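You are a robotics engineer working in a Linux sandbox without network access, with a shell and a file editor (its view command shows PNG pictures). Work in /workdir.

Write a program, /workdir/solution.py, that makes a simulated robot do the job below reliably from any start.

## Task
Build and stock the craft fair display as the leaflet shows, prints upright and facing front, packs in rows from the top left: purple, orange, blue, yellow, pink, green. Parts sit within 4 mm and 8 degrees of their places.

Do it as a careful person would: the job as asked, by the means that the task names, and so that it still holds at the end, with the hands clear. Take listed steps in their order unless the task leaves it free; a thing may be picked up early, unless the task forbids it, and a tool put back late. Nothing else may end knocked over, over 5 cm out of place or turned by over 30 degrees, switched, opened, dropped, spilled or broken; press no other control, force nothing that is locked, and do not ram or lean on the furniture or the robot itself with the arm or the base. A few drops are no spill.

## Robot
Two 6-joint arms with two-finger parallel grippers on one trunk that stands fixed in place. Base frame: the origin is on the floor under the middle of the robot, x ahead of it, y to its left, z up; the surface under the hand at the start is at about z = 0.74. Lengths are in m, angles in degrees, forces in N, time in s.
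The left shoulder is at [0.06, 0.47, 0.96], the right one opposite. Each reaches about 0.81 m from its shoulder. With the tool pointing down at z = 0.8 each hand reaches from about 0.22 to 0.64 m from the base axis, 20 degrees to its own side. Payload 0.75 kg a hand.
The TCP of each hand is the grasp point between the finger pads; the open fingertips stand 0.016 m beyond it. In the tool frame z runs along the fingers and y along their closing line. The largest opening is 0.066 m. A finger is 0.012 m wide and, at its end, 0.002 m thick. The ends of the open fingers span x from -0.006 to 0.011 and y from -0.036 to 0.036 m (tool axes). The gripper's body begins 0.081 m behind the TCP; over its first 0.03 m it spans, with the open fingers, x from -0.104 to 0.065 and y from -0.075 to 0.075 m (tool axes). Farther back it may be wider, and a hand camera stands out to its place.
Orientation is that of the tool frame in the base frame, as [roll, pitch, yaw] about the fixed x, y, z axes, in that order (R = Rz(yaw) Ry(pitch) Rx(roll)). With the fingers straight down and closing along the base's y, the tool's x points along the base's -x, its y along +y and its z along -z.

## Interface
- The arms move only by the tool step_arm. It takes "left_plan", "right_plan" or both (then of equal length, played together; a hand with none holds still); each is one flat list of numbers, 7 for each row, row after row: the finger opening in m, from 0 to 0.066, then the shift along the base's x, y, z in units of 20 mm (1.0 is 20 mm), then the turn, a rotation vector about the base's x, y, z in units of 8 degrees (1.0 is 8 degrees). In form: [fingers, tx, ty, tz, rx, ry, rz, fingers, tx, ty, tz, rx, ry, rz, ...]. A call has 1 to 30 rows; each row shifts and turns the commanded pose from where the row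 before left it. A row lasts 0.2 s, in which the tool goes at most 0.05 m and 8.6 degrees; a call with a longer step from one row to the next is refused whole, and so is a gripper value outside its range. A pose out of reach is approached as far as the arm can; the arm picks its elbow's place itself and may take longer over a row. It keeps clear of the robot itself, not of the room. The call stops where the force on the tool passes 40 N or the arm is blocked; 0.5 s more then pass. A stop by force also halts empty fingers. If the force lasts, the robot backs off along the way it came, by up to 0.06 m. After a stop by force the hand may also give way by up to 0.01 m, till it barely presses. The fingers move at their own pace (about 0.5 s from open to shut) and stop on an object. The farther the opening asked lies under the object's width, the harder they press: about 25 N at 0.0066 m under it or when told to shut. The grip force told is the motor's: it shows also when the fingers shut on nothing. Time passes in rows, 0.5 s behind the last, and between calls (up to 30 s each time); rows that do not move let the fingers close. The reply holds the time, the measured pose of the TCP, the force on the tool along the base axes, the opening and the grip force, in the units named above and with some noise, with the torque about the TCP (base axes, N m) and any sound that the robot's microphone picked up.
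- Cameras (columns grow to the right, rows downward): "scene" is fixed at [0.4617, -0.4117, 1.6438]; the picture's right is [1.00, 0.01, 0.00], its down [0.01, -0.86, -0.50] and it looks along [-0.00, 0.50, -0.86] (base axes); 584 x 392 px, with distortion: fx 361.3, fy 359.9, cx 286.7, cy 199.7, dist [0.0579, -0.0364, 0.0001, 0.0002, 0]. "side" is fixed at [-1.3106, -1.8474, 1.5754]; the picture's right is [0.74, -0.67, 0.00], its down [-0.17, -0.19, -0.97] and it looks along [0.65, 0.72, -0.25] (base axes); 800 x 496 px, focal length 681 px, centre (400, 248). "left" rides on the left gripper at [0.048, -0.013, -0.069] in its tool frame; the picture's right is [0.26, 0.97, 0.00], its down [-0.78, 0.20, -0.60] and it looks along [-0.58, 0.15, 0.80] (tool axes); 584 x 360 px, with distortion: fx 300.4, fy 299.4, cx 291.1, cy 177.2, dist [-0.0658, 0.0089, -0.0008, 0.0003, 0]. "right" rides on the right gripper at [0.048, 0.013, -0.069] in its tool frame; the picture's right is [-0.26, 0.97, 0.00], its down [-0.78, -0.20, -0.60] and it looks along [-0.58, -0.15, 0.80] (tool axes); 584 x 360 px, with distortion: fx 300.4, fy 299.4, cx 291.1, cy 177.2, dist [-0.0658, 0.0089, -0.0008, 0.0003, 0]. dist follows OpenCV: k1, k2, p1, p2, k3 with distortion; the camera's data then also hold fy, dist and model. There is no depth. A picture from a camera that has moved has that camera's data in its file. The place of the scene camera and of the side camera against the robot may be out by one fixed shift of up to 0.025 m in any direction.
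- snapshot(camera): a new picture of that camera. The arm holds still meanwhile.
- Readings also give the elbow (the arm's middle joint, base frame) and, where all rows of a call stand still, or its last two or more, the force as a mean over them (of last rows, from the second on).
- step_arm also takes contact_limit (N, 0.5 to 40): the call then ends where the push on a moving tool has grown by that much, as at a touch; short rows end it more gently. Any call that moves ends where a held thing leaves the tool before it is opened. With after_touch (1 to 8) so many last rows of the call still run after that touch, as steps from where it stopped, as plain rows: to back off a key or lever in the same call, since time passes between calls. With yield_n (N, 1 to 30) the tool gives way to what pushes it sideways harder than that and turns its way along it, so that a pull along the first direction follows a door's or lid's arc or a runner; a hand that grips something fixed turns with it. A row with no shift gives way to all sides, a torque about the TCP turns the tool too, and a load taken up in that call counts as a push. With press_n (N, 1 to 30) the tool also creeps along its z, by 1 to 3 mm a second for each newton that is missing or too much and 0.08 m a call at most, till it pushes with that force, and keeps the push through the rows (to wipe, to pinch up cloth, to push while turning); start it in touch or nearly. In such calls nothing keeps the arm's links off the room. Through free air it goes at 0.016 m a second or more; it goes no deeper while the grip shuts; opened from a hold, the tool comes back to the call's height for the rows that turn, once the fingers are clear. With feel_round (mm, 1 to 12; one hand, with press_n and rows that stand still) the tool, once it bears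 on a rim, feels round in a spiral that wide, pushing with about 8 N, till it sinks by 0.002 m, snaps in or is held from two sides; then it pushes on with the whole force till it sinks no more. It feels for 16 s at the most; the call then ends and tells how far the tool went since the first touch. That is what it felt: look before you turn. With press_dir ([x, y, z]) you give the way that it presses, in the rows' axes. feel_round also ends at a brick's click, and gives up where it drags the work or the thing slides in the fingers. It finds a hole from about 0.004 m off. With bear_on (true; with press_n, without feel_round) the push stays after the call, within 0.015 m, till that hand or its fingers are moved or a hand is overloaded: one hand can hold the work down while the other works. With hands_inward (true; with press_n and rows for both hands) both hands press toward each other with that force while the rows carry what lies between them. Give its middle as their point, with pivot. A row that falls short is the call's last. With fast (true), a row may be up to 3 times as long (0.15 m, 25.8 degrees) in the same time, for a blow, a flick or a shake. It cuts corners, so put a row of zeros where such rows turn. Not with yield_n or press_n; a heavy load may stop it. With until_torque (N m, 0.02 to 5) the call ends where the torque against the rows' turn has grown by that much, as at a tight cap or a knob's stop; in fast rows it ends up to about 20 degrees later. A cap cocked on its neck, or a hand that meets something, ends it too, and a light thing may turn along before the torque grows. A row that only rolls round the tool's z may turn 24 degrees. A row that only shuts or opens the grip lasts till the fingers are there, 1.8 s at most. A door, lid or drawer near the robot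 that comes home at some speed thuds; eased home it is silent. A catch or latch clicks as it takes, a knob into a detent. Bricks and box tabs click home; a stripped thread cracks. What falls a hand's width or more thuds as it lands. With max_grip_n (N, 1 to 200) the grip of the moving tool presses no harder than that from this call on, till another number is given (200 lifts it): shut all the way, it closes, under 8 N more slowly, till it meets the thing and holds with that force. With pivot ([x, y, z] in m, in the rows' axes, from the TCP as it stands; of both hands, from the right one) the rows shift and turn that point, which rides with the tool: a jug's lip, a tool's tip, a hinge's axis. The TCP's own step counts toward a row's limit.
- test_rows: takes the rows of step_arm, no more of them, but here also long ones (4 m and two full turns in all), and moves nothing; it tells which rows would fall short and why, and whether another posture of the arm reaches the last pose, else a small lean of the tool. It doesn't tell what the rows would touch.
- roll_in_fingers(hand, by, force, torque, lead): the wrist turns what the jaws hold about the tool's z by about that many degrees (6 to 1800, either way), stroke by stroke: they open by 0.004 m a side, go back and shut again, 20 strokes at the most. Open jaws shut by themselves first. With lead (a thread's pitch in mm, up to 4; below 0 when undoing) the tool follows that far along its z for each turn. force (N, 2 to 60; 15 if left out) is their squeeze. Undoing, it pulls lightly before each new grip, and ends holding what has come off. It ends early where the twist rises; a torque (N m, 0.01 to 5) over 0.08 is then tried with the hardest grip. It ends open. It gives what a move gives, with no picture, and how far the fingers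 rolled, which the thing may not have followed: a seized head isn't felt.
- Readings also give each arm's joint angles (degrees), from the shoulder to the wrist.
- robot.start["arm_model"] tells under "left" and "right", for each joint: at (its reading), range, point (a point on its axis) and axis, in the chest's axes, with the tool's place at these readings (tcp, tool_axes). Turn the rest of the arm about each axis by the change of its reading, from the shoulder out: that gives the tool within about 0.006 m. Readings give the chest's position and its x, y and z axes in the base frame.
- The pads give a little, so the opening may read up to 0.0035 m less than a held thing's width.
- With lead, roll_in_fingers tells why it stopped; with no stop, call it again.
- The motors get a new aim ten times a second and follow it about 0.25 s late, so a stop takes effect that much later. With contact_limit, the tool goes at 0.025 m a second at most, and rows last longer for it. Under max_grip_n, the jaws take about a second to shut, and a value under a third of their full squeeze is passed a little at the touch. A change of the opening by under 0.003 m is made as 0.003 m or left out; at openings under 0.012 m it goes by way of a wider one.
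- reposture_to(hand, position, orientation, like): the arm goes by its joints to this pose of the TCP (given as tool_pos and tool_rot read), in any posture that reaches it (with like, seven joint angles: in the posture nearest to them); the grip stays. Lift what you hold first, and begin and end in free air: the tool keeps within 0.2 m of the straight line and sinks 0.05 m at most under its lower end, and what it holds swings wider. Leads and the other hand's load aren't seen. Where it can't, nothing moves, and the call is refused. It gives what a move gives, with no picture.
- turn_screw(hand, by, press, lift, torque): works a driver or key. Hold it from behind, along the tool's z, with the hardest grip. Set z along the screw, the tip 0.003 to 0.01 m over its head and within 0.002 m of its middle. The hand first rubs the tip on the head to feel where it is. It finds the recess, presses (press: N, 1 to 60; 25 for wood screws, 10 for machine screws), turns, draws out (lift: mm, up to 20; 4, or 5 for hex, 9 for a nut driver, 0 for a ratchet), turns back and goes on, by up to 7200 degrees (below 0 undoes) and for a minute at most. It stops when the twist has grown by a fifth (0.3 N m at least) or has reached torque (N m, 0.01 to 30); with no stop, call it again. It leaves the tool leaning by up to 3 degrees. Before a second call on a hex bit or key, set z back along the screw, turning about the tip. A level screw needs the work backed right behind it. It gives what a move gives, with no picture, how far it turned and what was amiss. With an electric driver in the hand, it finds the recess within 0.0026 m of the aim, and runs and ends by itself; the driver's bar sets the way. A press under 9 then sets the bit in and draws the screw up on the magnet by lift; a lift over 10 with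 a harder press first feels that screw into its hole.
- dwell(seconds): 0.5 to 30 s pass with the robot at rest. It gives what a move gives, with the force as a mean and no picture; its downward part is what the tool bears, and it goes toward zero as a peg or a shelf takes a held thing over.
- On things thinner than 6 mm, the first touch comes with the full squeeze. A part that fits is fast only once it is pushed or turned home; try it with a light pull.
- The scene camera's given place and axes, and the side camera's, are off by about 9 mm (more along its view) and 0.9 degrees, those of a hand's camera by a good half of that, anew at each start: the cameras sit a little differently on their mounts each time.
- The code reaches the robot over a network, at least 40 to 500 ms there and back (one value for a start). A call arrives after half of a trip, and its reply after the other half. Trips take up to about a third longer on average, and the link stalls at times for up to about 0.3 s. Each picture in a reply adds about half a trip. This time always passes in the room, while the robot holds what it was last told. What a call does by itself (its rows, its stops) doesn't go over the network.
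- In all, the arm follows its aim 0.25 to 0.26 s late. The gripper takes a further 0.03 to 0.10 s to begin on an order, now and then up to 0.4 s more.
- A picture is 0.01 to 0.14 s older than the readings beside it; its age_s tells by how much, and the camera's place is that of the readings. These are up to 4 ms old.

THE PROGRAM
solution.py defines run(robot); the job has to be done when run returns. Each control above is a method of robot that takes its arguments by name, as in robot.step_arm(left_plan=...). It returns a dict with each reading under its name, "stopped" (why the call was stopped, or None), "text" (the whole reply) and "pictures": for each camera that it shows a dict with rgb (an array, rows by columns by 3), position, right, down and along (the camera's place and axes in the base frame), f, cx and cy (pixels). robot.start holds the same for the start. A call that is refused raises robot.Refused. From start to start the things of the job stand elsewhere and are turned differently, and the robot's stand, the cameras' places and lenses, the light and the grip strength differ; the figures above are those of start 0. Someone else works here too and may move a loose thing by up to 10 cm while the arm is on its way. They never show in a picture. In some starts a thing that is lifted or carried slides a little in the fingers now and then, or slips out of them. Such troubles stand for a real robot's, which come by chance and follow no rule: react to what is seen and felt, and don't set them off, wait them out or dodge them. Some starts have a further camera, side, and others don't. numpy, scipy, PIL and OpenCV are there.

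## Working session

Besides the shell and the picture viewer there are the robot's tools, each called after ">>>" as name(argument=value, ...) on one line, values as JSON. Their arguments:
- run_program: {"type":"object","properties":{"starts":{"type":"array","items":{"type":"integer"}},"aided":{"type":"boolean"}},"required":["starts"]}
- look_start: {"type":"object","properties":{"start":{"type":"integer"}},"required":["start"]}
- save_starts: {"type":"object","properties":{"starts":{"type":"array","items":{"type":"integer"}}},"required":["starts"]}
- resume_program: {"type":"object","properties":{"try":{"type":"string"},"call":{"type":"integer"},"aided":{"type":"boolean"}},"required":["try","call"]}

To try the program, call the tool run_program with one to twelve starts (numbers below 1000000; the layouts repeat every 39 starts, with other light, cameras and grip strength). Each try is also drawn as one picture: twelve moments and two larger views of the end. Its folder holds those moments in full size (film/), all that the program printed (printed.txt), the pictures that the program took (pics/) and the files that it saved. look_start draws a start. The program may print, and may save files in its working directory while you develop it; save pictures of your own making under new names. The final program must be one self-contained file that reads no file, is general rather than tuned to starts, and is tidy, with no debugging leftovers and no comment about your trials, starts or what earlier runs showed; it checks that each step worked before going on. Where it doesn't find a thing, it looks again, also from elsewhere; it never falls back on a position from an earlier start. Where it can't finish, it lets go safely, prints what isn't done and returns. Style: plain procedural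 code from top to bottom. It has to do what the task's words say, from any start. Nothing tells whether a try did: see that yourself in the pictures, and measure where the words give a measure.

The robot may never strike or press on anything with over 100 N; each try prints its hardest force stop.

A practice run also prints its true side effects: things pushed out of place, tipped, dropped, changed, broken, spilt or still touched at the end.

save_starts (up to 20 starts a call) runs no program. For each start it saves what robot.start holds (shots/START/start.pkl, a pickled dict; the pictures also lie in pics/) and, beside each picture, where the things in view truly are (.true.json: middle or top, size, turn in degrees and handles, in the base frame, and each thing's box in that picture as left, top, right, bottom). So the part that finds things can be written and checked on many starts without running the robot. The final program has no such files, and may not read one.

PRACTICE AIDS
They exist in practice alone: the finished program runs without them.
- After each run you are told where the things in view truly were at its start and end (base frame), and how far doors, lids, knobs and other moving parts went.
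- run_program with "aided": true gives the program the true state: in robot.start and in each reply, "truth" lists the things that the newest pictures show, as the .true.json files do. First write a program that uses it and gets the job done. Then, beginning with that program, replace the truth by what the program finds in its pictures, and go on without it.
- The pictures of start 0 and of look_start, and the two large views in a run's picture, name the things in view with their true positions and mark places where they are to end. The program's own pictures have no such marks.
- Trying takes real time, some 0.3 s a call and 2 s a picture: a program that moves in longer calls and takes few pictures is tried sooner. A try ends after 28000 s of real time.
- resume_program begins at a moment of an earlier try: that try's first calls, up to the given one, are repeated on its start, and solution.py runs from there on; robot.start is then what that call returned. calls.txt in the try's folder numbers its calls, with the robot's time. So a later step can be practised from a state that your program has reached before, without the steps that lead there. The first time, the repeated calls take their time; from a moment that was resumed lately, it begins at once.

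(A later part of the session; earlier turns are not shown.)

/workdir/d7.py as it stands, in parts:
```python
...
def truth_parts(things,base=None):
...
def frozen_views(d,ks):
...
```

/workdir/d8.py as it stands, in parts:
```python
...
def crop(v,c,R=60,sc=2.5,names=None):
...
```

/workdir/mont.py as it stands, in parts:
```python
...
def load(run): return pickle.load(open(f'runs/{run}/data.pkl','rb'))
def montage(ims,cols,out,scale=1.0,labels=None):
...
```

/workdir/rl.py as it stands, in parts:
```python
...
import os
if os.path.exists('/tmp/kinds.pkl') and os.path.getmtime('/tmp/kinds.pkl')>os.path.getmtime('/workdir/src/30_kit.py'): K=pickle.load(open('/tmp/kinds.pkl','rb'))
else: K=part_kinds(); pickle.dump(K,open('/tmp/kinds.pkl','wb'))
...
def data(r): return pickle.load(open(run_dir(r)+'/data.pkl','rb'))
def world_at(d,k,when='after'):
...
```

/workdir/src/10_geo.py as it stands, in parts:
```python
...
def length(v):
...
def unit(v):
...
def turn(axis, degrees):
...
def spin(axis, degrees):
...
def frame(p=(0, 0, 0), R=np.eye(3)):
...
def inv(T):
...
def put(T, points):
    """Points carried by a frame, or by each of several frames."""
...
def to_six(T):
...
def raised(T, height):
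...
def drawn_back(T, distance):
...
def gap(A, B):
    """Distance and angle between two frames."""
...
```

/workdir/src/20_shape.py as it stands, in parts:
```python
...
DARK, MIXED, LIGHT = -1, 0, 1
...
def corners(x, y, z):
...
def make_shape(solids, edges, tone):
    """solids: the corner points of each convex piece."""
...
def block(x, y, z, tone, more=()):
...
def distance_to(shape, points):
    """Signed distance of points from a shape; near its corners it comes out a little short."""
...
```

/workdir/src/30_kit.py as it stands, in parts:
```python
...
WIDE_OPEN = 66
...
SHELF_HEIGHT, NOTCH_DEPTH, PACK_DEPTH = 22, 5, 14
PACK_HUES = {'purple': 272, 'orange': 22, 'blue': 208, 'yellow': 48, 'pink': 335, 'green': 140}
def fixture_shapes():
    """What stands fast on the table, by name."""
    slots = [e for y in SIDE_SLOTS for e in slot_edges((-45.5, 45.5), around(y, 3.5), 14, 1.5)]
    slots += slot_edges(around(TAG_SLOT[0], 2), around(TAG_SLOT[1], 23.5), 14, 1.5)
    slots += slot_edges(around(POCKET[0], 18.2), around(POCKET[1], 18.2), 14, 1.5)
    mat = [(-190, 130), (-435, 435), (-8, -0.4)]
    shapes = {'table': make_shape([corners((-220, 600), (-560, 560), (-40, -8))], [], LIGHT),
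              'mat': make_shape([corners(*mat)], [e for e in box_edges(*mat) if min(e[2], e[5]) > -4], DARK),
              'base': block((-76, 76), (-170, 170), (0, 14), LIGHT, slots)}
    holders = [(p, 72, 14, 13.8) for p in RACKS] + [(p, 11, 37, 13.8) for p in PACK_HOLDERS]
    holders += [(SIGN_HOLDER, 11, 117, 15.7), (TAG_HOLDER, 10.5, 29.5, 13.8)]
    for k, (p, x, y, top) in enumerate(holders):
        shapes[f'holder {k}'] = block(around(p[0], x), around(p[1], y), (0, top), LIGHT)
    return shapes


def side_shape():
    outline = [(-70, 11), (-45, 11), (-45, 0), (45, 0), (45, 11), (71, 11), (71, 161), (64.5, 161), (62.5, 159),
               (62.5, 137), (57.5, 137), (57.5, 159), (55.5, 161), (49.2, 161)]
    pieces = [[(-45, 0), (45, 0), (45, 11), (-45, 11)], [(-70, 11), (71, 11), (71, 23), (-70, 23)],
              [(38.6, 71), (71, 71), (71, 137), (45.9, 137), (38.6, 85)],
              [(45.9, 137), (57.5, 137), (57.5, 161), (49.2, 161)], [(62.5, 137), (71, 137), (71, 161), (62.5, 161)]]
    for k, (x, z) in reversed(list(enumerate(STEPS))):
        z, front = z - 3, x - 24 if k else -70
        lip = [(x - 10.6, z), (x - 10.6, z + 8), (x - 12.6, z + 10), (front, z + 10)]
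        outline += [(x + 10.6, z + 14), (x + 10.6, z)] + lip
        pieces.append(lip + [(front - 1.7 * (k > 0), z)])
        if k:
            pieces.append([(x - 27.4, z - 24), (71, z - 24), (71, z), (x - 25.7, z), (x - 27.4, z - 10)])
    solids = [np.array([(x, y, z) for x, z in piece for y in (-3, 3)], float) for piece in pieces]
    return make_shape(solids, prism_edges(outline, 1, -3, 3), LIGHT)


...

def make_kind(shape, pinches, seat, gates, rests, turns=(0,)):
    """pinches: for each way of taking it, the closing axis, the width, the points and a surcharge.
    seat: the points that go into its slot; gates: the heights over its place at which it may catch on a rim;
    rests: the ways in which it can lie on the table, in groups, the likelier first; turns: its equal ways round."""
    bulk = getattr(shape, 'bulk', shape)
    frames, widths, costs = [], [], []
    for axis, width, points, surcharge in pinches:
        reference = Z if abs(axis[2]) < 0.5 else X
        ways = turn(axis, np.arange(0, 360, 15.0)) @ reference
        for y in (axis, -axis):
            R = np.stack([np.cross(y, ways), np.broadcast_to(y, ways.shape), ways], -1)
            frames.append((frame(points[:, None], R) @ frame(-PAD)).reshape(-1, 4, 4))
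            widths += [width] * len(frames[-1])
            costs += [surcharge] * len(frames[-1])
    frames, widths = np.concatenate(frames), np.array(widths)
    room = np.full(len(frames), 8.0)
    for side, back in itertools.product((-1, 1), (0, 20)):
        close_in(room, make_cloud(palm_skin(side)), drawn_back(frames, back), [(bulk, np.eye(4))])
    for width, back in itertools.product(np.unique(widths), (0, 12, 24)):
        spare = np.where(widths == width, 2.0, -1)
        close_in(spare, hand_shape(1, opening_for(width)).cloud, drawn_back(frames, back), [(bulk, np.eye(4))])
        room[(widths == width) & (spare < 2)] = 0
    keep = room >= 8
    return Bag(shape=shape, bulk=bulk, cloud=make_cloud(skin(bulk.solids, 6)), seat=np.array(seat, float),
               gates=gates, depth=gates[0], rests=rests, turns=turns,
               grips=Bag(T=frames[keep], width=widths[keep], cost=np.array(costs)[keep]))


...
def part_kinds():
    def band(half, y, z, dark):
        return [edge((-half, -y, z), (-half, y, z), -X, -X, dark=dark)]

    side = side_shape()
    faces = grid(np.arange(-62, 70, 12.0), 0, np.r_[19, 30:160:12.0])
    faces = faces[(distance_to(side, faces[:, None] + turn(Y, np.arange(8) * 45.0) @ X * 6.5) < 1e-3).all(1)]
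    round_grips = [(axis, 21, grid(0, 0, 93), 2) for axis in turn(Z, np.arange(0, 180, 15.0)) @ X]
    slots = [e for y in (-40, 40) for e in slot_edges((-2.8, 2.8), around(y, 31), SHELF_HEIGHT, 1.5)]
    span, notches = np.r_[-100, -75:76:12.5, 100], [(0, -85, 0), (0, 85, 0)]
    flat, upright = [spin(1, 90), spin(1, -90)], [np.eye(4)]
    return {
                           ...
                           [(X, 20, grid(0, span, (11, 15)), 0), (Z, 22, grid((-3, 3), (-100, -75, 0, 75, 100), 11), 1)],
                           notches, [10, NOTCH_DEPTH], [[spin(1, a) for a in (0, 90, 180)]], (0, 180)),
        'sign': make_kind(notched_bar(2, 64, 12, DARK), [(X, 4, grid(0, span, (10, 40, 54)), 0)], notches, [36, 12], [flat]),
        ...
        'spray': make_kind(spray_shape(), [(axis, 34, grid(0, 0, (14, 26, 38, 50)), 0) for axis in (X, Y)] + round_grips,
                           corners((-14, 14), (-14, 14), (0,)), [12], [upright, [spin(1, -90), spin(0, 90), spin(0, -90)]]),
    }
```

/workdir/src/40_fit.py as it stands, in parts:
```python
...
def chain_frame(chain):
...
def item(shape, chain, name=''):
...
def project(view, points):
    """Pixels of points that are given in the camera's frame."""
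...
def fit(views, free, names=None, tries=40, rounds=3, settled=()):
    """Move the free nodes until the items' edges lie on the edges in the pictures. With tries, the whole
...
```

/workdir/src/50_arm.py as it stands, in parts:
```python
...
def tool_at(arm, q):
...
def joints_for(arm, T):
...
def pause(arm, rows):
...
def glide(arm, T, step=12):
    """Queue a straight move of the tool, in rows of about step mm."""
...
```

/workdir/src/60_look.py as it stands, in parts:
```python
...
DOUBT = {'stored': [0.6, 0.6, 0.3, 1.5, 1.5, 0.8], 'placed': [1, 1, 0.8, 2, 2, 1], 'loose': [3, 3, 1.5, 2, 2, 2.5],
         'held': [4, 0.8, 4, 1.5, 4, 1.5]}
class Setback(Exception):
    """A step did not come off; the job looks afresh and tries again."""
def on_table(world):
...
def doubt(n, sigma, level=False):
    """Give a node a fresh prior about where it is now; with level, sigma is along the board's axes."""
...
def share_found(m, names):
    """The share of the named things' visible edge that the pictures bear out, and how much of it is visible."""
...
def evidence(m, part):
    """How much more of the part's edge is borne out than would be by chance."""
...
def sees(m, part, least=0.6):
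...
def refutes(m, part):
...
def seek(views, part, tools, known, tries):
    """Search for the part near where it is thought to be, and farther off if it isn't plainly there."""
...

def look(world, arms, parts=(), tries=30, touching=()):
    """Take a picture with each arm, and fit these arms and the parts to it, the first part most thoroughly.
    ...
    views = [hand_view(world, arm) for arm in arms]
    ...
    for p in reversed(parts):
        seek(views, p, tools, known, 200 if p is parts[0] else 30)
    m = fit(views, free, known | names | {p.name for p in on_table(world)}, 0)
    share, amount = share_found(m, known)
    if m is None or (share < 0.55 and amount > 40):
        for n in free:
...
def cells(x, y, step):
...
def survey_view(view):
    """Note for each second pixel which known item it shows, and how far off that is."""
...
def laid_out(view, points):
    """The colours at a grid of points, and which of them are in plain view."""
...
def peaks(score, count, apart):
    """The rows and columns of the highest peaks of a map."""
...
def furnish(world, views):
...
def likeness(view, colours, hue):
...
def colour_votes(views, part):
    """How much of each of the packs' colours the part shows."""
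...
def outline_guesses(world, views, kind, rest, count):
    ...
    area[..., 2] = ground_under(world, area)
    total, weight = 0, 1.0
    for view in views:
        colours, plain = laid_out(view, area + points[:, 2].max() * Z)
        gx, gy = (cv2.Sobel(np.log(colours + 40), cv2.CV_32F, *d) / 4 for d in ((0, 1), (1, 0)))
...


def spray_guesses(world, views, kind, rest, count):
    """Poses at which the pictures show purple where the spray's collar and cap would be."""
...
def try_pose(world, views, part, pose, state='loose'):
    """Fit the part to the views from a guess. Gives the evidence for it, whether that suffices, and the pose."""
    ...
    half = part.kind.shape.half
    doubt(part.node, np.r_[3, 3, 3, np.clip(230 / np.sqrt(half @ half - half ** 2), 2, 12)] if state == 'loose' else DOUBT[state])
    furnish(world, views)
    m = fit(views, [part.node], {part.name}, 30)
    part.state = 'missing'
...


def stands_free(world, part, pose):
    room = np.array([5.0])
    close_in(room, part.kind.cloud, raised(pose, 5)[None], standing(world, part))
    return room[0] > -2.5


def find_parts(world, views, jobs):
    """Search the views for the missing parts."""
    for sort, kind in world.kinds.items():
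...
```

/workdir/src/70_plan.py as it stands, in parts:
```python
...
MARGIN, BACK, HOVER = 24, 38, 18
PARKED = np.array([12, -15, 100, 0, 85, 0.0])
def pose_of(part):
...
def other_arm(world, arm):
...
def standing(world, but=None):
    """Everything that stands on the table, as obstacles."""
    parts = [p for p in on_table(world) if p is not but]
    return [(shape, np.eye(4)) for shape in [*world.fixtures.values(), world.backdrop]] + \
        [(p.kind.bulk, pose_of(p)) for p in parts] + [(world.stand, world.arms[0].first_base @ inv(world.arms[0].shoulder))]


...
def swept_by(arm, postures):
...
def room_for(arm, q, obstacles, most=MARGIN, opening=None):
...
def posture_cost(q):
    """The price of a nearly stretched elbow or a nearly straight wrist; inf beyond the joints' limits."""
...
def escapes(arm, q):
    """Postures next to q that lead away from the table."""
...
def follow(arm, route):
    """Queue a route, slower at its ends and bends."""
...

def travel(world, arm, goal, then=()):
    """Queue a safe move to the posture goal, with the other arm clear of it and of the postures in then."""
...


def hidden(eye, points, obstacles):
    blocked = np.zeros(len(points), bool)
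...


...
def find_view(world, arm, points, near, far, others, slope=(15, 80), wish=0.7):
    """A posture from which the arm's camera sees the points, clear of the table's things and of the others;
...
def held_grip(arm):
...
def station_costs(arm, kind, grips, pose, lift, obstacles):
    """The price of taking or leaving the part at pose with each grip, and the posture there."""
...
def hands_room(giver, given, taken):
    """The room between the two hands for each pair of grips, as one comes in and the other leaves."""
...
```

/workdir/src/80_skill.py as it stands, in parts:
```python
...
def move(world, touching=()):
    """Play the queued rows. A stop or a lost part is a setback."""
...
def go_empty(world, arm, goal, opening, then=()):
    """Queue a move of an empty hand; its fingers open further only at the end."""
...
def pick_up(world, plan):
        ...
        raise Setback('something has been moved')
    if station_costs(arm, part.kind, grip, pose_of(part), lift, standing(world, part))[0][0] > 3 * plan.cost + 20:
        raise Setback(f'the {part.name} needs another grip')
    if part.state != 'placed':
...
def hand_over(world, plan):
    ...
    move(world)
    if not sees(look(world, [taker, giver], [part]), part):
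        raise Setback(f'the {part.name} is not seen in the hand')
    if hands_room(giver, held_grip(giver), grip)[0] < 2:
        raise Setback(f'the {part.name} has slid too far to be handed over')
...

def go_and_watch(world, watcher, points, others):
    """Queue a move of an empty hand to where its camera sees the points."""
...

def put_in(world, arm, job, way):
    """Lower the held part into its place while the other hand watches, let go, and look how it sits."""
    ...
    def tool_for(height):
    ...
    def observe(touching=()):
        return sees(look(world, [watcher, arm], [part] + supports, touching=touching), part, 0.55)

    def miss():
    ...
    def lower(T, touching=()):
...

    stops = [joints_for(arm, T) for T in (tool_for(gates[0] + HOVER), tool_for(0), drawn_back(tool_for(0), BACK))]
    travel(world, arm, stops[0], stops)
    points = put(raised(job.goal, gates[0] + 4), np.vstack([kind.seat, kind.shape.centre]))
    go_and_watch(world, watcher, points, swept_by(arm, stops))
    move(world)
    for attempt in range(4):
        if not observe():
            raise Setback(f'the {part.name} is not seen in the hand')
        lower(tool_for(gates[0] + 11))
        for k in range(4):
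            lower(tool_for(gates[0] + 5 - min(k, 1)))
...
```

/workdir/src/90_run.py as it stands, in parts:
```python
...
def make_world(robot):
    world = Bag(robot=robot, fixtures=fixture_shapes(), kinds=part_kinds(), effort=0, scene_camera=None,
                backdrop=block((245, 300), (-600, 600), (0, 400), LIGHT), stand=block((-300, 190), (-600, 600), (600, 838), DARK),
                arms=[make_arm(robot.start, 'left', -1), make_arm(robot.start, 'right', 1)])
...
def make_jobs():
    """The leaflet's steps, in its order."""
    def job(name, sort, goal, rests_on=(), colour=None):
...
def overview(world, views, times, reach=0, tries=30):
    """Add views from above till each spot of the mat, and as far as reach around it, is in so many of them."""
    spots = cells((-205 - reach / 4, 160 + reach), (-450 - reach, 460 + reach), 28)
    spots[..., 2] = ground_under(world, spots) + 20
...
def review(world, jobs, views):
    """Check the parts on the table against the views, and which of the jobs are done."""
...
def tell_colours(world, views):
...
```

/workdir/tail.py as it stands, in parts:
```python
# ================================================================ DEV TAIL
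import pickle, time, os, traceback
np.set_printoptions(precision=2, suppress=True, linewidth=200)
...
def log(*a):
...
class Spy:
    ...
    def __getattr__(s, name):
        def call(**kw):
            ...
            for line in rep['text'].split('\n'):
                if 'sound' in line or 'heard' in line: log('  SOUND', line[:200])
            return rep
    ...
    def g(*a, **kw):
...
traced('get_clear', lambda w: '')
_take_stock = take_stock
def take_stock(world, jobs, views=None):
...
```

```bash
cd /workdir && cat d7.py d8.py; sed -n 1,14p runs/014_start2/log.txt | cut -c1-150
```

```text
exec(open('rl.py').read())
def truth_parts(things,base=None):
    b=np.array(next(t for t in things if t['name']=='display base')['centre'])*1000-[0,0,7] if base is None else base
    return [(t['name'],np.array(t['centre'])*1000-b,t['yaw'],t['tilt']) for t in things]
def frozen_views(d,ks):
    out=[]
    for k in ks:
        w,vs=look_views(d,k); out+=[frozen(v,arm_items(w,v.arm)) for v in vs]
    return out
if __name__=='__main__':
  for r in sys.argv[1:]:
    d=data(r); views=frozen_views(d,range(6)); w=make_world(Bag(start=ST)); jobs=make_jobs()
    for a,b in zip(w.arms,world_at(d,5).arms): a.first_base=b.first_base
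    _try=try_pose; seen=[]
    def try_pose(*a):
        o=_try(*a); seen.append((a[2].sort,round(o[0]),o[1])); return o
    t=time.time(); review(w,jobs,views); t1=time.time(); find_parts(w,views,jobs); t2=time.time(); tell_colours(w,views); try_pose=_try
    print(r,'%.1f %.1f %.1f'%(t1-t,t2-t1,time.time()-t2),[(p.colour,colour_votes(views,p).max().round(2).item()) for p in w.parts if p.sort=='pack'])
    for s in ('shelf','spray'): print('  ',s,sorted([(e,int(ok)) for n,e,ok in seen if n==s])[::-1][:9])
    tr=truth_parts(d['truth0'])
    for p in w.parts:
        if p.state=='missing': print('   MISSING',p.name)
        elif p.state=='loose':
            c=put(pose_of(p),p.kind.bulk.centre); n,tc,yaw,tilt=min(tr,key=lambda t:length(t[1]-c))
            print('   ',p.name,(c-tc).round(1),Rotation.from_matrix(pose_of(p)[:3,:3]).as_euler('yxz',degrees=True).round(1),yaw,tilt)
exec(open('d7.py').read().split("if __name__")[0])
def crop(v,c,R=60,sc=2.5,names=None):
    px=project(v,put(inv(chain_frame(v.chain)),c))
    if not in_picture(v,px,5): return None
    im=draw(v,sc,names,flip=False) if names else cv2.resize(v.rgb.astype(np.uint8),None,fx=sc,fy=sc,interpolation=cv2.INTER_CUBIC)
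    return cv2.getRectSubPix(im,(int(2*R*sc),int(2*R*sc)),tuple(map(float,px*sc)))
if __name__=='__main__':
  ims=[]
  for r,what in [('013_start0','spray'),('013_start1','spray'),('013_start2','spray'),('013_start8','spray'),('013_start2','shelf 3'),('013_start2','sign')]:
    d=data(r); views=frozen_views(d,range(6)); w=world_at(d,6,'before'); furnish(w,views)
    p=next(p for p in w.parts if p.name==what); c=put(pose_of(p),p.kind.shape.centre)
    doubt(p.node,DOUBT[p.state],True); m=fit(views,[p.node],{p.name},30); print(r,what,c.round(),share_found(m,[p.name]),evidence(m,p))
    row=[x for x in [crop(v,c,45 if what=='spray' else 90,3.2 if what=='spray' else 1.6,[what]) for v in views] if x is not None][:6]
    ims+=row+[np.zeros((8,8,3),np.uint8)]*(6-len(row))
  montage(ims,6,'v/m.png',1)
   4.3     play n1 l 11 at [ 483.2  378.4 1170.7] miss [ 0.9 -1.8  7.8] dq [-0.41 -0.03 -1.    1.91  0.16 -1.79] w 65.9 F [ 6.2 -2.3  3.2]
   4.3     play n1 r 9 at [ 480.2 -381.  1174.9] miss [-2.1 -0.8 12. ] dq [-0.45 -0.74 -1.    1.24  0.55 -1.34] w 65.9 F [5.6 1.  4. ]
   7.4     play n4 l 2 at [ 481.2  380.8 1165. ] miss [-1.1  0.6  2.1] dq [-0.17 -0.28 -0.04  0.39  0.12 -0.26] w 35.9 F [ 4.3 -1.6  1.7]
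   7.4     play n4 r 2 at [ 485.3 -378.5 1158.7] miss [ 3.   1.7 -4.2] dq [ 0.27  0.64  0.1  -0.41 -0.54  0.53] w 35.9 F [-1.8  0.   0.7]
  15.6     play n8 l 18 at [-136.1  312.6  294.2] miss [-1.7  2.6 -1.9] dq [-0.6  -0.06  0.36 -0.19  0.35 -0.27] w 65.9 F [4.5 0.2 0.1]
  15.6     play n8 r 19 at [-154.8 -353.3  297.6] miss [0.3 1.3 0.4] dq [ 0.02  0.15  0.21  1.13 -0.03 -1.68] w 65.9 F [4.8 1.1 1.3]
  15.6   look#0 n9 0.3s known 0.86/322 l [ 2.7 13.5 -7.5  2.4 -0.2 -4.5]
  15.6   look#1 n10 0.5s known 0.77/591 r [ 2.3 -3.5 -6.6 -1.   0.7  0.5]
  21.0     play n11 l 5 at [-88.4 371.1 271. ] miss [ 0.9  1.  -0.7] dq [-0.11  0.55 -0.59 -0.5   0.53  0.6 ] w 65.9 F [-4.2 -1.6  0. ]
  21.0     play n11 r 8 at [-209.3 -329.3  309.6] miss [ 0.1 -0.9 -2. ] dq [-0.1  -0.03  0.33 -0.05 -0.25 -0.09] w 65.9 F [ 1.7 -0.2 -3.2]
  21.0   look#2 n12 0.2s known 0.94/370 l [ 1.1 -1.1  0.7 -0.1 -0.2  0. ]
  21.0   look#3 n13 0.4s known 0.81/541 r [ 0.7  0.7  0.5 -0.2  0.2 -0.3]
  28.1     play n14 l 9 at [-72.3 414.8 261.6] miss [ 0.8 -1.5 -0.8] dq [ 0.29  0.14 -0.07 -0.02 -0.15  0.36] w 65.9 F [-4.5 -2.7 -1.4]
  28.1     play n14 r 17 at [  33.8 -466.5  221.2] miss [1.2 0.4 1.6] dq [ 0.1  -0.11 -0.05  0.23 -0.3   0.13] w 65.9 F [-4.9  0.5  0.3]
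```

```bash
cd /workdir && cat > d10.py <<'E'
exec(open('d8.py').read().split("if __name__=='__main__':\n  ims")[0])
def base_of(s):
    for f in glob.glob(f'/workdir/shots/{s%39}/pics/*.true.json'):
        t=json.load(open(f)); t=t if isinstance(t,list) else t.get('things',t)
        for x in t:
            if x['name']=='display base': return np.array(x['centre'])*1000-[0,0,7]
def things_of(s):
    out={}
    for f in glob.glob(f'/workdir/shots/{s%39}/pics/*.true.json'):
        t=json.load(open(f)); t=t if isinstance(t,list) else t.get('things',t)
        for x in t: out[x['name'],tuple(x['centre'])]=x
    return truth_parts(list(out.values()),base_of(s))
def first_views(d):
    return frozen_views(d,[k for k,l in enumerate(d['looks']) if not l['parts'] and all(not m['parts'] for m in d['looks'][:k])])
if __name__=='__main__':
  ims=[]
  for r in sys.argv[1:]:
    d=data(r); views=first_views(d); w=make_world(Bag(start=ST)); s=int(r.split('start')[1])
    for a,b in zip(w.arms,world_at(d,3).arms): a.first_base=b.first_base
    n,c,yaw,tilt=[t for t in things_of(s) if 'spray' in t[0]][0]
    p=next(p for p in w.parts if p.name=='spray'); T=frame(c*[1,1,0]-Z*.8,turn(Z,yaw))@frame((-7.7,0,0))
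    furnish(w,views); [survey_view(v) for v in views]
    G=spray_guesses(w,views,p.kind,np.eye(4),2); print(r,T[:3,3],yaw,[g[:3,3] for g in G[::16]])
    e,ok,T2,_=try_pose(w,views,p,T); p.state='loose'; furnish(w,views); m=fit(views,[p.node],{p.name},0); print(e,ok,to_six(inv(T)@T2),share_found(m,['spray']))
    row=[x for x in [crop(v,put(T2,50*Z),45,3,['spray']) for v in views] if x is not None][:6]
    ims+=row+[np.zeros((8,8,3),np.uint8)]*(6-len(row))
  montage(ims,6,'v/m.png',1)
E
python d10.py 014_start0 014_start1 014_start2 014_start3
```

```text
014_start0 [-180.91   86.01   -0.8 ] -157.0 [array([-176.,   75.,    0.])]
34.5 True [ 0.16 -0.37  1.24  0.41 -0.47 -1.3 ] (np.float64(0.7863247863247863), np.int64(117))
014_start1 [-150.6  -277.69   -0.8 ] 93.0 [array([-149., -282.,    0.])]
64.10000000000001 True [-0.17  0.65  0.12  0.16 -0.11 -0.28] (np.float64(0.8172043010752689), np.int64(186))
014_start2 [-148.32   -3.62   -0.8 ] -18.0 [array([-146.,  -24.,    0.])]
43.65 True [0.29 0.33 2.01 0.5  0.29 1.11] (np.float64(0.7730496453900709), np.int64(141))
014_start3 [-178.94 -133.36   -0.8 ] -83.0 [array([-179., -141.,    0.])]
43.5 True [-0.24 -0.17  1.06  0.08  1.04  1.94] (np.float64(0.7668711656441718), np.int64(163))
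```

View /workdir/v/m.png

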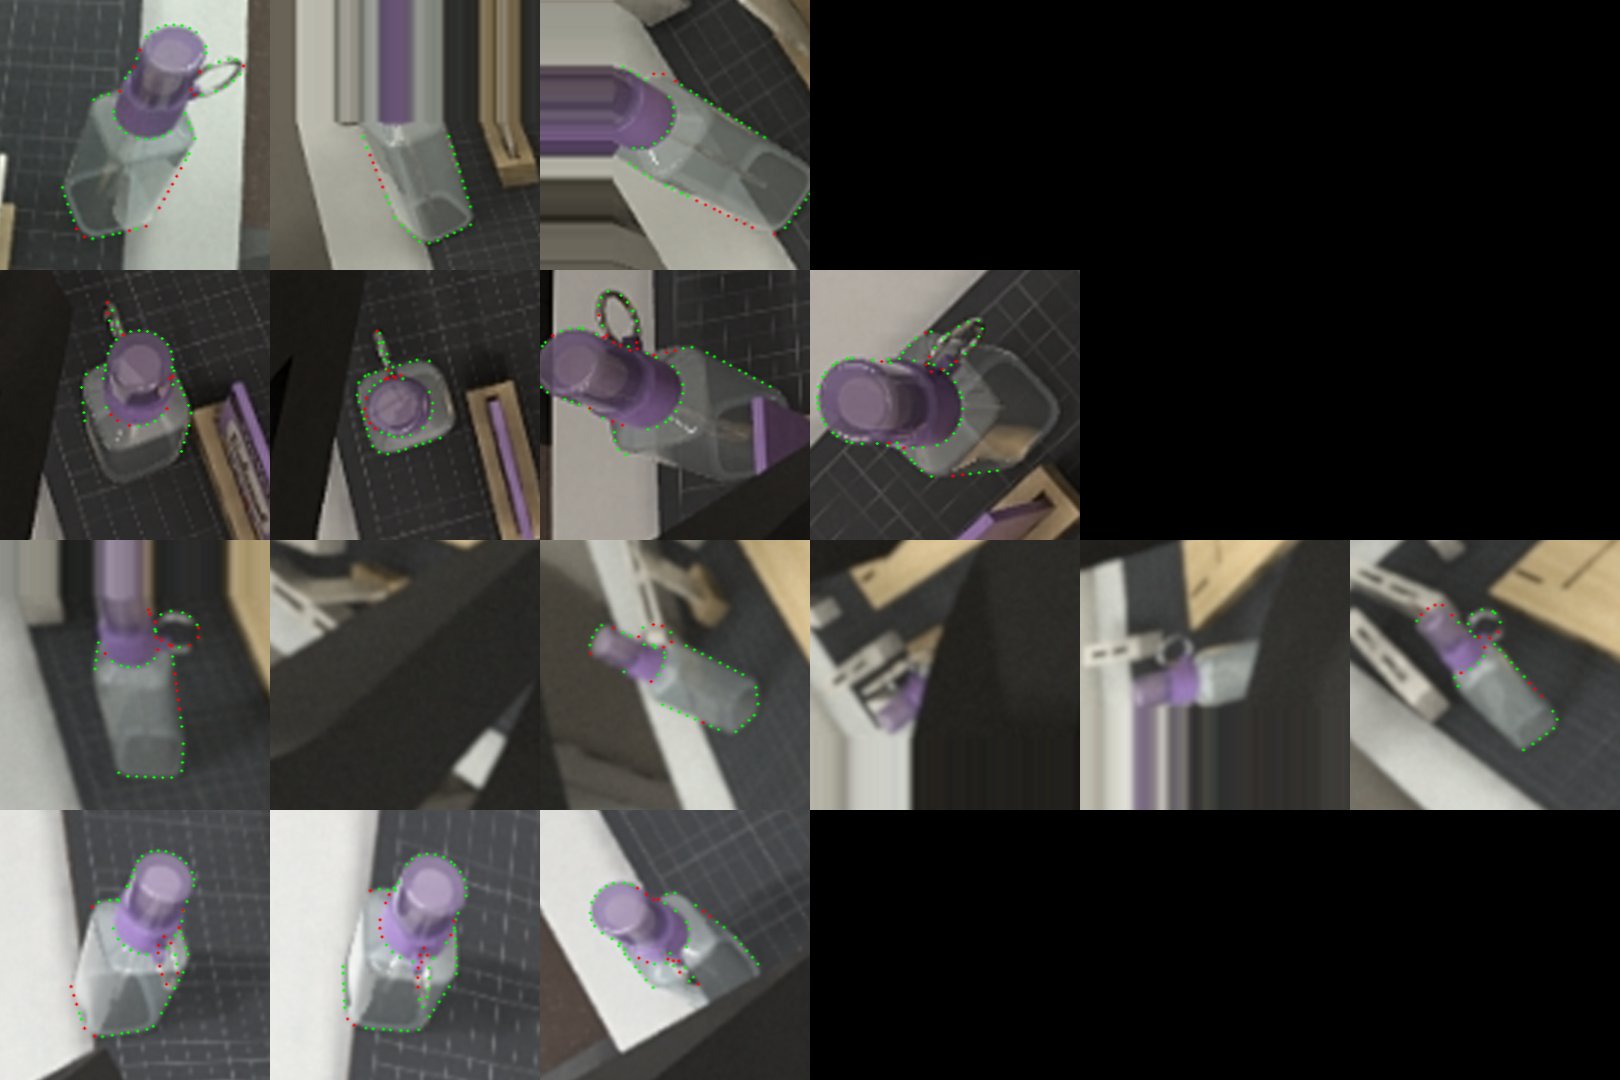

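```bash
cd /workdir && python - <<'E'
import re
def sub(f,a,b,n=1):
    s=open(f).read(); assert s.count(a)>=1,(f,a); open(f,'w').write(s.replace(a,b) if n==0 else s.replace(a,b,n))
sub('src/30_kit.py',"corners((-220, 600), (-560, 560), (-40, -8))","corners((-236, 500), (-565, 573), (-40, -8))")
sub('src/30_kit.py','''def side_shape():''','''def room_shapes():
    """What stands round the mat and must not be touched: the wall, the chest, the basket, the leaflet and the shirts."""
    slope = [(x, y, z) for y in (-600, 600) for x, z in [(238, -8), (238, 40), (385, 280), (385, 900), (600, 900), (600, -8)]]
    solids = [corners((-900, 600), (592, 700), (-100, 900)), corners((20, 600), (-1500, -570), (-700, 165)),
              corners((220, 430), (320, 570), (-8, 115)), np.array(slope, float)]
    return [make_shape([solid], [], LIGHT) for solid in solids]


def side_shape():''')
sub('src/70_plan.py',"[*world.fixtures.values(), world.backdrop]","[*world.fixtures.values(), *world.room]")
sub('src/90_run.py',"backdrop=block((245, 300), (-600, 600), (0, 400), LIGHT), stand","room=room_shapes(), stand")
sub('src/90_run.py',"effort=0, scene_camera=None,","effort=0,")
# spray guesses
s=open('src/60_look.py').read()
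a=s.index("    total, weight = 0, 1.0\n    for view in views:\n        colours, plain = laid_out(view, area + put(rest, 84 * Z))"); b=s.index("def try_pose")
s=s[:a]+'''    total, weight = 0, 2.0
    for view, height in itertools.product(views, (70, 76, 92)):
        points = area + put(rest, height * Z)
        colours, plain = laid_out(view, points)
        pixels = project(view, put(inv(chain_frame(view.chain)), points)).astype(np.float32)
        bare = cv2.remap(np.isin(view.shows, [*world.fixtures, '']).astype(np.uint8), pixels / 2, None, cv2.INTER_NEAREST)
        total, weight = total + likeness(view, colours, PACK_HUES['purple']) * plain * bare, weight + plain * bare
    score = cv2.GaussianBlur((total / weight).astype(np.float32), (0, 0), 2.5)
    return [frame(area[i, j], R) @ rest for i, j in peaks(score, count, 9) if score[i, j] > 0.08
            for R in turn(Z, np.arange(0, 360, 22.5))]


'''+s[b:]
s=s.replace('''    doubt(part.node, np.r_[3, 3, 3, np.clip(230 / np.sqrt(half @ half - half ** 2), 2, 12)] if state == 'loose' else DOUBT[state])
    furnish(world, views)
    m = fit(views, [part.node], {part.name}, 30)''','''    doubt(part.node, np.r_[4, 4, 4, np.clip(230 / np.sqrt(half @ half - half ** 2), 2, 12)] if state == 'loose' else DOUBT[state])
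    furnish(world, views)
    m = fit(views, [part.node], {part.name}, 40)''')
a=s.index("def stands_free"); b=s.index("def find_parts")
s=s[:a]+'''def stands_free(world, part, pose):
    """Whether the part could lie at this pose without going through anything else."""
    points, middle = put(raised(pose, 5), part.kind.cloud.bundles), put(pose, part.kind.shape.centre)
    return (all(distance_to(shape, put(inv(T), points)).min() > -2.5 for shape, T in standing(world, part))
            and all(length(put(pose_of(p), p.kind.shape.centre) - middle) > 12 for p in on_table(world) if p.kind is part.kind))


'''+s[b:]
open('src/60_look.py','w').write(s)
E
cat > d11.py <<'E'
exec(open('d10.py').read().split("if __name__=='__main__':\n  ims=[]\n  for r in sys")[0])
for r in sys.argv[1:]:
    r=os.path.basename(r); d=data(r); s=int(r.split('start')[1]); views=first_views(d); w=make_world(Bag(start=ST)); jobs=make_jobs()
    for a,b in zip(w.arms,world_at(d,3).arms): a.first_base=b.first_base
    _try=try_pose; seen=[]
    def try_pose(*a,**k):
        o=_try(*a,**k); seen.append((a[2].sort,round(max(o[0],-99)),o[1])); return o
    t=time.time(); review(w,jobs,views); t1=time.time(); find_parts(w,views,jobs); t2=time.time(); tell_colours(w,views); try_pose=_try
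    print(r,len(views),'views %.1f s'%(t2-t1),[p.colour for p in w.parts if p.sort=='pack']==['purple','green','yellow','orange','pink','blue'],min(colour_votes(views,p).max().round(2).item() for p in w.parts if p.sort=='pack'),*[[e if ok else -abs(e) for e,ok in sorted([(e,int(ok)) for n,e,ok in seen if n==k])[::-1][:7]] for k in ('shelf','spray')])
    tr=things_of(s); out=[]
    for p in w.parts:
        if p.state=='missing': out+=['MISSING '+p.name]
        elif p.state=='loose':
            c=put(pose_of(p),p.kind.bulk.centre); n,tc,yaw,tilt=min(tr,key=lambda t:length(t[1]-c)); R=pose_of(p)[:3,:3]
            y=np.degrees(np.arctan2(R[1,0],R[0,0])) if p.sort=='spray' else np.degrees(np.arctan2(R[1,1],R[0,1])); per=360 if p.sort=='spray' else 180
            out+=['%s %.1f y%.0f t%.0f/%s'%(p.sort,length(c-tc),(y-yaw+per/2)%per-per/2,np.degrees(np.arccos(R[2,2])),tilt)]
    print('     ',' | '.join(out))
E
OMP_NUM_THREADS=1 python d11.py runs/014_start* runs/013_start*
```

```text
014_start0 6 views 7.8 s True 0.69 [295, 212, 169, 133, 123, 119, 93] [34, 34, 32, 31, 30, 30, 26]
      shelf 0.7 y0 t0/0 | shelf 1.8 y-0 t1/0 | MISSING shelf 3 | spray 1.1 y-1 t1/0
014_start1 7 views 8.5 s True 0.65 [310, 254, 217, 201, 153, 137, 126] [69, 63, 47, 43, 42, 41, 39]
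      shelf 0.2 y0 t0/0 | shelf 0.4 y0 t1/0 | shelf 0.3 y0 t2/0 | spray 1.0 y-0 t0/0
014_start2 11 views 10.4 s True 0.69 [459, 364, 288, 253, 245, 220, 187] [52, 51, 50, 46, 46, 41, 41]
      shelf 0.1 y0 t0/0 | shelf 0.3 y0 t0/0 | shelf 1.3 y0 t7/0 | spray 1.3 y3 t0/0
014_start3 6 views 7.5 s True 0.71 [321, 312, 269, 209, 195, 184, 171] [44, 37, 36, 36, 35, 31, 30]
      shelf 1.5 y0 t1/0 | shelf 1.7 y0 t1/0 | shelf 1.8 y-0 t7/0 | spray 0.9 y2 t1/0
013_start0 6 views 7.1 s True 0.68 [275, 224, 173, 145, 129, 127, 117] [30, 30, 27, 24, -12, -10, -8]
      shelf 0.7 y0 t0/0 | shelf 0.4 y-0 t0/0 | shelf 84.0 y-90 t86/0 | spray 2.3 y-2 t1/0
013_start1 6 views 7.2 s True 0.26 [329, 301, 298, 208, 197, 185, 182] [32, 28, 27, 23, 20, 19, 16]
      shelf 0.5 y-0 t0/0 | shelf 0.8 y0 t1/0 | shelf 0.7 y-0 t0/0 | spray 1.8 y3 t2/0
013_start2 6 views 7.5 s True 0.46 [230, 219, 156, 155, 132, 113, -81] [63, 49, 43, 34, 32, 29, 28]
      shelf 0.3 y0 t0/0 | shelf 0.3 y0 t0/0 | shelf 2.5 y0 t1/0 | spray 0.5 y0 t1/0
013_start3 6 views 7.1 s True 0.73 [297, 288, 199, 196, 180, 173, 149] [39, 34, 33, 33, 30, 29, 29]
      shelf 1.3 y0 t1/0 | shelf 1.2 y0 t0/0 | shelf 0.7 y-0 t0/0 | spray 1.3 y-1 t0/0
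013_start5 6 views 20.6 s False 0.17 [99, -68, -64, -52, -14, -13, -5] []
      MISSING side 1 | MISSING side 2 | MISSING pack 1 | MISSING pack 2 | MISSING pack 3 | MISSING pack 4 | MISSING pack 6 | shelf 43.5 y3 t1/0 | MISSING shelf 2 | MISSING shelf 3 | MISSING sign | MISSING spray | MISSING tag
013_start8 6 views 7.6 s True 0.67 [316, 285, 194, 191, 182, 181, 180] []
      shelf 0.2 y-0 t0/0 | shelf 0.8 y0 t0/0 | shelf 0.2 y-0 t1/0 | MISSING spray
```

```bash
cd /workdir && head -22 runs/013_start5/log.txt | grep look | cut -c1-120; python rl.py 013_start5 '[0,1,4,5]' 2 1.0; cp v/m.png v/m1.png; python d10.py 013_start8; python - <<'E'
import cv2,numpy as np
a,b=cv2.imread('/workdir/v/m1.png'),cv2.imread('/workdir/v/m.png'); b=cv2.resize(b,(a.shape[1],int(b.shape[0]*a.shape[1]/b.shape[1])))
cv2.imwrite('/workdir/v/m.png',np.vstack([a,b]))
E
```

```text
  14.6   look#0 n9 0.1s known 0.00/0 l [ 0.2 -0.  -0.   0.   0.   0. ]
  14.6   look#1 n10 0.2s known 0.00/0 r [-0.2 -0.7 -0.2  0.   0.   0. ]
  18.8   look#2 n12 0.1s known 0.00/0 l [-0.   0.2 -0.2 -0.   0.   0. ]
  18.8   look#3 n13 0.2s known 0.00/0 r [-0.3  0.  -0.6  0.  -0.2  0. ]
  22.8   look#4 n15 0.2s known 0.44/412 l [ -1.7  53.9 -10.1   1.2  -0.6   4.5]
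  22.8   look#5 n16 0.3s known 0.00/0 r [-0.3 -0.5 -0.4  0.  -0.   0. ]
  30.6   look#6 n18 0.1s known 0.00/0 l [ 0.4 -0.  -0.3  0.1 -0.   0. ]
013_start8 [-177.36 -408.25   -0.8 ] 17.0 []
5.0 False [ 0.79 -0.87  1.14  0.15  0.14  0.78] (np.float64(1.0), np.int64(10))
```

View /workdir/v/m.png

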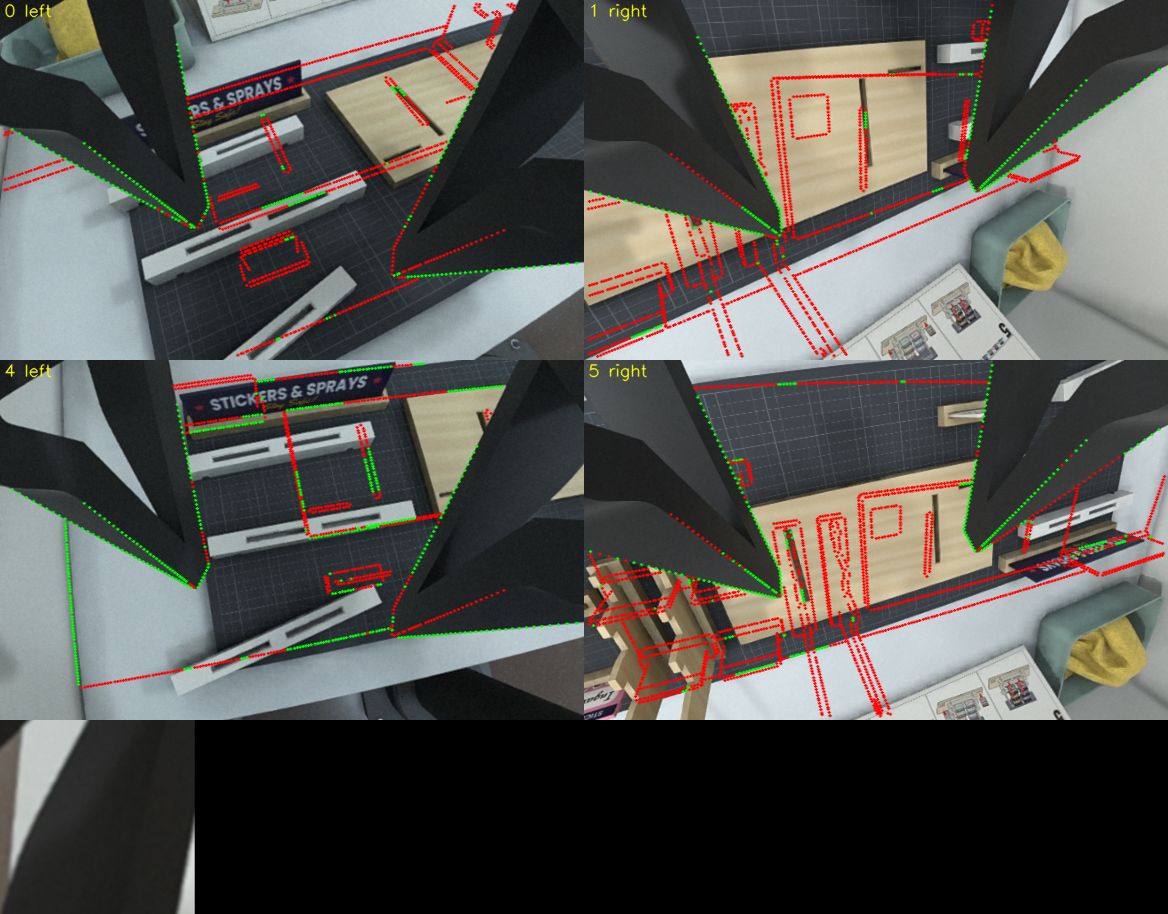

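```bash
cd /workdir && cat > ed.py <<'E'
def sub(f,a,b):
    f='/workdir/'+f; s=open(f).read(); assert s.count(a)==1,(f,s.count(a),a); open(f,'w').write(s.replace(a,b))
def between(f,a,b,new):
    f='/workdir/'+f; s=open(f).read(); i=s.index(a); j=s.index(b,i+1) if b else len(s); open(f,'w').write(s[:i]+new+s[j:])
E
python - <<'E'
exec(open('/workdir/ed.py').read())
between('src/70_plan.py','def travel(','def hidden(','''def make_way(world, arm, bodies, refuge):
    """Queue a move of the arm toward the posture refuge, till it is well clear of the bodies."""
    tool = tool_at(arm, arm.plan[-1])
    options = np.vstack([joints_for(arm, np.array([raised(tool, 70), raised(drawn_back(tool, 70), 60)])),
                         np.linspace(escapes(arm, arm.plan[-1])[-1], PARKED, 7)])
    options = options[np.isfinite(posture_cost(options))] if refuge is None else refuge[None]
    clear = np.flatnonzero(room_for(arm, options, bodies + standing(world), MARGIN + 20) >= MARGIN + 20 * (refuge is None))
    travel(world, arm, options[clear[0]] if len(clear) else PARKED)


def travel(world, arm, goal, then=(), refuge=None):
    """Queue a safe move to the posture goal, with the other arm clear of it and of the postures in then."""
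    other, table = other_arm(world, arm), standing(world)
    if len(then) and room_for(arm, np.array([goal, *then]), swept_by(other, other.plan[-1:])).min() < MARGIN:
        make_way(world, other, swept_by(arm, [arm.plan[-1], goal, *then]), refuge)
    route, short = find_route(arm, goal, table + swept_by(other, other.plan[len(arm.plan) - 1:-1:2] + other.plan[-1:]))
    if short > 0 and len(other.rows) > len(arm.rows):
        pause(arm, len(other.rows) - len(arm.rows))
        route, short = find_route(arm, goal, table + swept_by(other, other.plan[-1:]))
    if short > 3 and len(then) and not other.part and np.abs(other.plan[-1] - PARKED).max() > 5:
        travel(world, other, PARKED)
        return travel(world, arm, goal)
    if short > MARGIN - 10:
        raise Setback(f'no free way for the {arm.name} arm')
    pause(other, max(len(arm.rows) - len(other.rows), 0) * bool(other.rows))
    follow(arm, route)


def stand_by(arm, T, obstacles):
    """A pose near T that has room for the errors of a quick move, and from which the way to T is straight."""
    ways = unit([Z, Z - 0.4 * X, Z - X, Z + 0.4 * X, Z - T[:3, 2]])
    steps = np.arange(0, 85, 12.0)
    poses = frame(ways[:, None] * steps[:, None]) @ T
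    q = joints_for(arm, poses.reshape(-1, 4, 4))
    room = np.where(np.isfinite(posture_cost(q)), room_for(arm, q, obstacles, MARGIN - 2), -9).reshape(len(ways), -1)
    usable = np.cumprod(room > room[:, :1] - 1, 1)
    return poses[np.unravel_index(np.argmax(usable * (100 + room - 0.08 * steps)), room.shape)]


''')
between('src/80_skill.py','def go_and_watch(','def put_in(','''def watch_post(world, watcher, points, others):
    """A posture from which an empty hand's camera sees the points."""
    for near, far in [(130, 230), (230, 380)]:
        q = find_view(world, watcher, points, near, far, others)
        if q is not None:
            return q
    raise Setback('no place to look from')


''')
sub('src/80_skill.py','''    stops = [joints_for(arm, T) for T in (tool_for(gates[0] + HOVER), tool_for(0), drawn_back(tool_for(0), BACK))]
    travel(world, arm, stops[0], stops)
    points = put(raised(job.goal, gates[0] + 4), np.vstack([kind.seat, kind.shape.centre]))
    go_and_watch(world, watcher, points, swept_by(arm, stops))
    move(world)
    for attempt in range(4):
        if not observe():
            raise Setback(f'the {part.name} is not seen in the hand')
        lower(tool_for(gates[0] + 11))
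''','''    above = tool_for(gates[0] + HOVER)
    poses = [stand_by(arm, above, standing(world)), above, tool_for(0), drawn_back(tool_for(0), BACK)]
    stops = list(joints_for(arm, np.array(poses)))
    points = put(raised(job.goal, gates[0] + 4), np.vstack([kind.seat, kind.shape.centre]))
    post = watch_post(world, watcher, points, swept_by(arm, stops))
    travel(world, arm, stops[0], stops, post)
    go_empty(world, watcher, post, WIDE_OPEN)
    move(world)
    for attempt in range(4):
        if not observe():
            raise Setback(f'the {part.name} is not seen in the hand')
        glide(arm, tool_for(gates[0] + HOVER), 10)
        lower(tool_for(gates[0] + 11))
''')
sub('src/80_skill.py','''        return sees(look(world, [watcher, arm], [part] + supports, touching=touching), part, 0.55)
''','''        m = look(world, [watcher, arm], [part] + supports, touching=touching)
        if not touching and any(refutes(m, p) for p in supports):
            raise Setback(f'what the {part.name} is to rest on is not in its place')
        return sees(m, part, 0.55)
''')
# lookalikes
sub('src/60_look.py','def look(world','''def tell_way(views, part, tools, known):
    """Try the ways round in which the part looks nearly the same, and keep the one that the pictures bear out."""
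    last, free = part.chain[-1], [*tools, part.node]
    first, trials = [(n.T, n.T0) for n in [last, *free]], []
    for way in [np.eye(4), *part.kind.lookalikes]:
        for n, (T, T0) in zip([last, *free], first):
            n.T, n.T0 = T, T0
        last.T, last.T0 = last.T @ way, last.T0 @ way
        worth = evidence(fit(views, free, known | {part.name}, 0), part) - 6 * len(trials[:1])
        trials.append((worth, [(n.T, n.T0) for n in [last, *free]]))
    best = max(trials, key=lambda trial: trial[0])
    for n, (T, T0) in zip([last, *free], best[1]):
        n.T, n.T0 = T, T0


def look(world''')
sub('src/60_look.py','''        seek(views, p, tools, known, 200 if p is parts[0] else 30)
''','''        seek(views, p, tools, known, 200 if p is parts[0] else 30)
    if parts and parts[0].kind.lookalikes:
        tell_way(views, parts[0], tools, known)
''')
sub('src/30_kit.py','def make_kind(shape, pinches, seat, gates, rests, turns=(0,)):','def make_kind(shape, pinches, seat, gates, rests, turns=(0,), lookalikes=()):')
sub('src/30_kit.py','''turns: its equal ways round."""''','''turns: its equal ways round;
    lookalikes: the other ways round in which it has nearly the same outline."""''')
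sub('src/30_kit.py','rests=rests, turns=turns,','rests=rests, turns=turns, lookalikes=list(lookalikes),')
sub('src/30_kit.py','''[[spin(1, a) for a in (0, 90, 180)]], (0, 180)),''','''[[spin(1, a) for a in (0, 90, 180)]], (0, 180),
                           frame(Z * SHELF_HEIGHT / 2) @ spin(1, [90, 180, 270]) @ frame(-Z * SHELF_HEIGHT / 2)),''')
sub('src/30_kit.py','''[upright, [spin(1, -90), spin(0, 90), spin(0, -90)]]),''','''[upright, [spin(1, -90), spin(0, 90), spin(0, -90)]],
                           lookalikes=spin(2, [90, 180, 270])),''')
sub('src/80_skill.py','''    if station_costs(arm, part.kind, grip, pose_of(part), lift, standing(world, part))[0][0] > 3 * plan.cost + 20:
''','''    cost = station_costs(arm, part.kind, grip, pose_of(part), lift, standing(world, part))[0][0]
    if gap(was, pose_of(part))[1] > 30 or cost > 3 * plan.cost + 20:
''')
sub('src/80_skill.py','''        m = look(world, [watcher, arm], [part] + supports, touching=touching)
''','''        was, m = pose_of(part), look(world, [watcher, arm], [part] + supports, touching=touching)
        if gap(was, pose_of(part))[1] > 30:
            raise Setback(f'the {part.name} is held another way round')
''')
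sub('src/80_skill.py','''    if not sees(look(world, [taker, giver], [part]), part):
        raise Setback(f'the {part.name} is not seen in the hand')
    if hands_room(giver, held_grip(giver), grip)[0] < 2:''','''    if not sees(look(world, [taker, giver], [part]), part):
        raise Setback(f'the {part.name} is not seen in the hand')
    if gap(plan.meeting, pose_of(part))[1] > 30 or hands_room(giver, held_grip(giver), grip)[0] < 2:''')
sub('src/90_run.py',"spots = cells((-205 - reach / 4, 160 + reach), (-450 - reach, 460 + reach), 28)","spots = cells((-205 - reach / 5, 160 + reach * 0.7), (-450 - reach, 460 + reach), 28)")
sub('tail.py',"""                if 'sound' in line or 'heard' in line: log('  SOUND', line[:200])""","""                if not re.match(r'(clock|left_|right_|chest|left joints|right joints|stops so far|taken|stopped)', line): log('  TEXT', line[:200])""")
sub('tail.py','import pickle, time, os, traceback','import pickle, time, os, traceback, re')
sub('tail.py',"""_take_stock = take_stock""","""_find_route = find_route
def find_route(arm, goal, obstacles):
    r = _find_route(arm, goal, obstacles)
    if r[1] > 0: log('  SHORT', arm.name, '%.1f' % r[1])
    return r
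_take_stock = take_stock""")
E
grep -n "go_and_watch\|backdrop" src/* *.py | grep -v solution; python build.py dev; OMP_NUM_THREADS=1 python d11.py runs/014_start1
```

```text
p1.py:6:    L=LAY[s]; w=Bag(fixtures=fixture_shapes(),backdrop=block((245,300),(-600,600),(0,400),LIGHT),effort=0,arms=[make_arm(st,'left',-1),make_arm(st,'right',1)])
rp.py:8:names=[*w.fixtures,'backdrop']+[p.name for p in on_table(w)]+['stand']
2198 lines
014_start1 7 views 6.7 s True 0.65 [310, 254, 217, 201, 153, 137, 126] [69, 63, 47, 43, 42, 41, 39]
      shelf 0.2 y0 t0/0 | shelf 0.4 y0 t1/0 | shelf 0.3 y0 t2/0 | spray 1.0 y-0 t0/0
```

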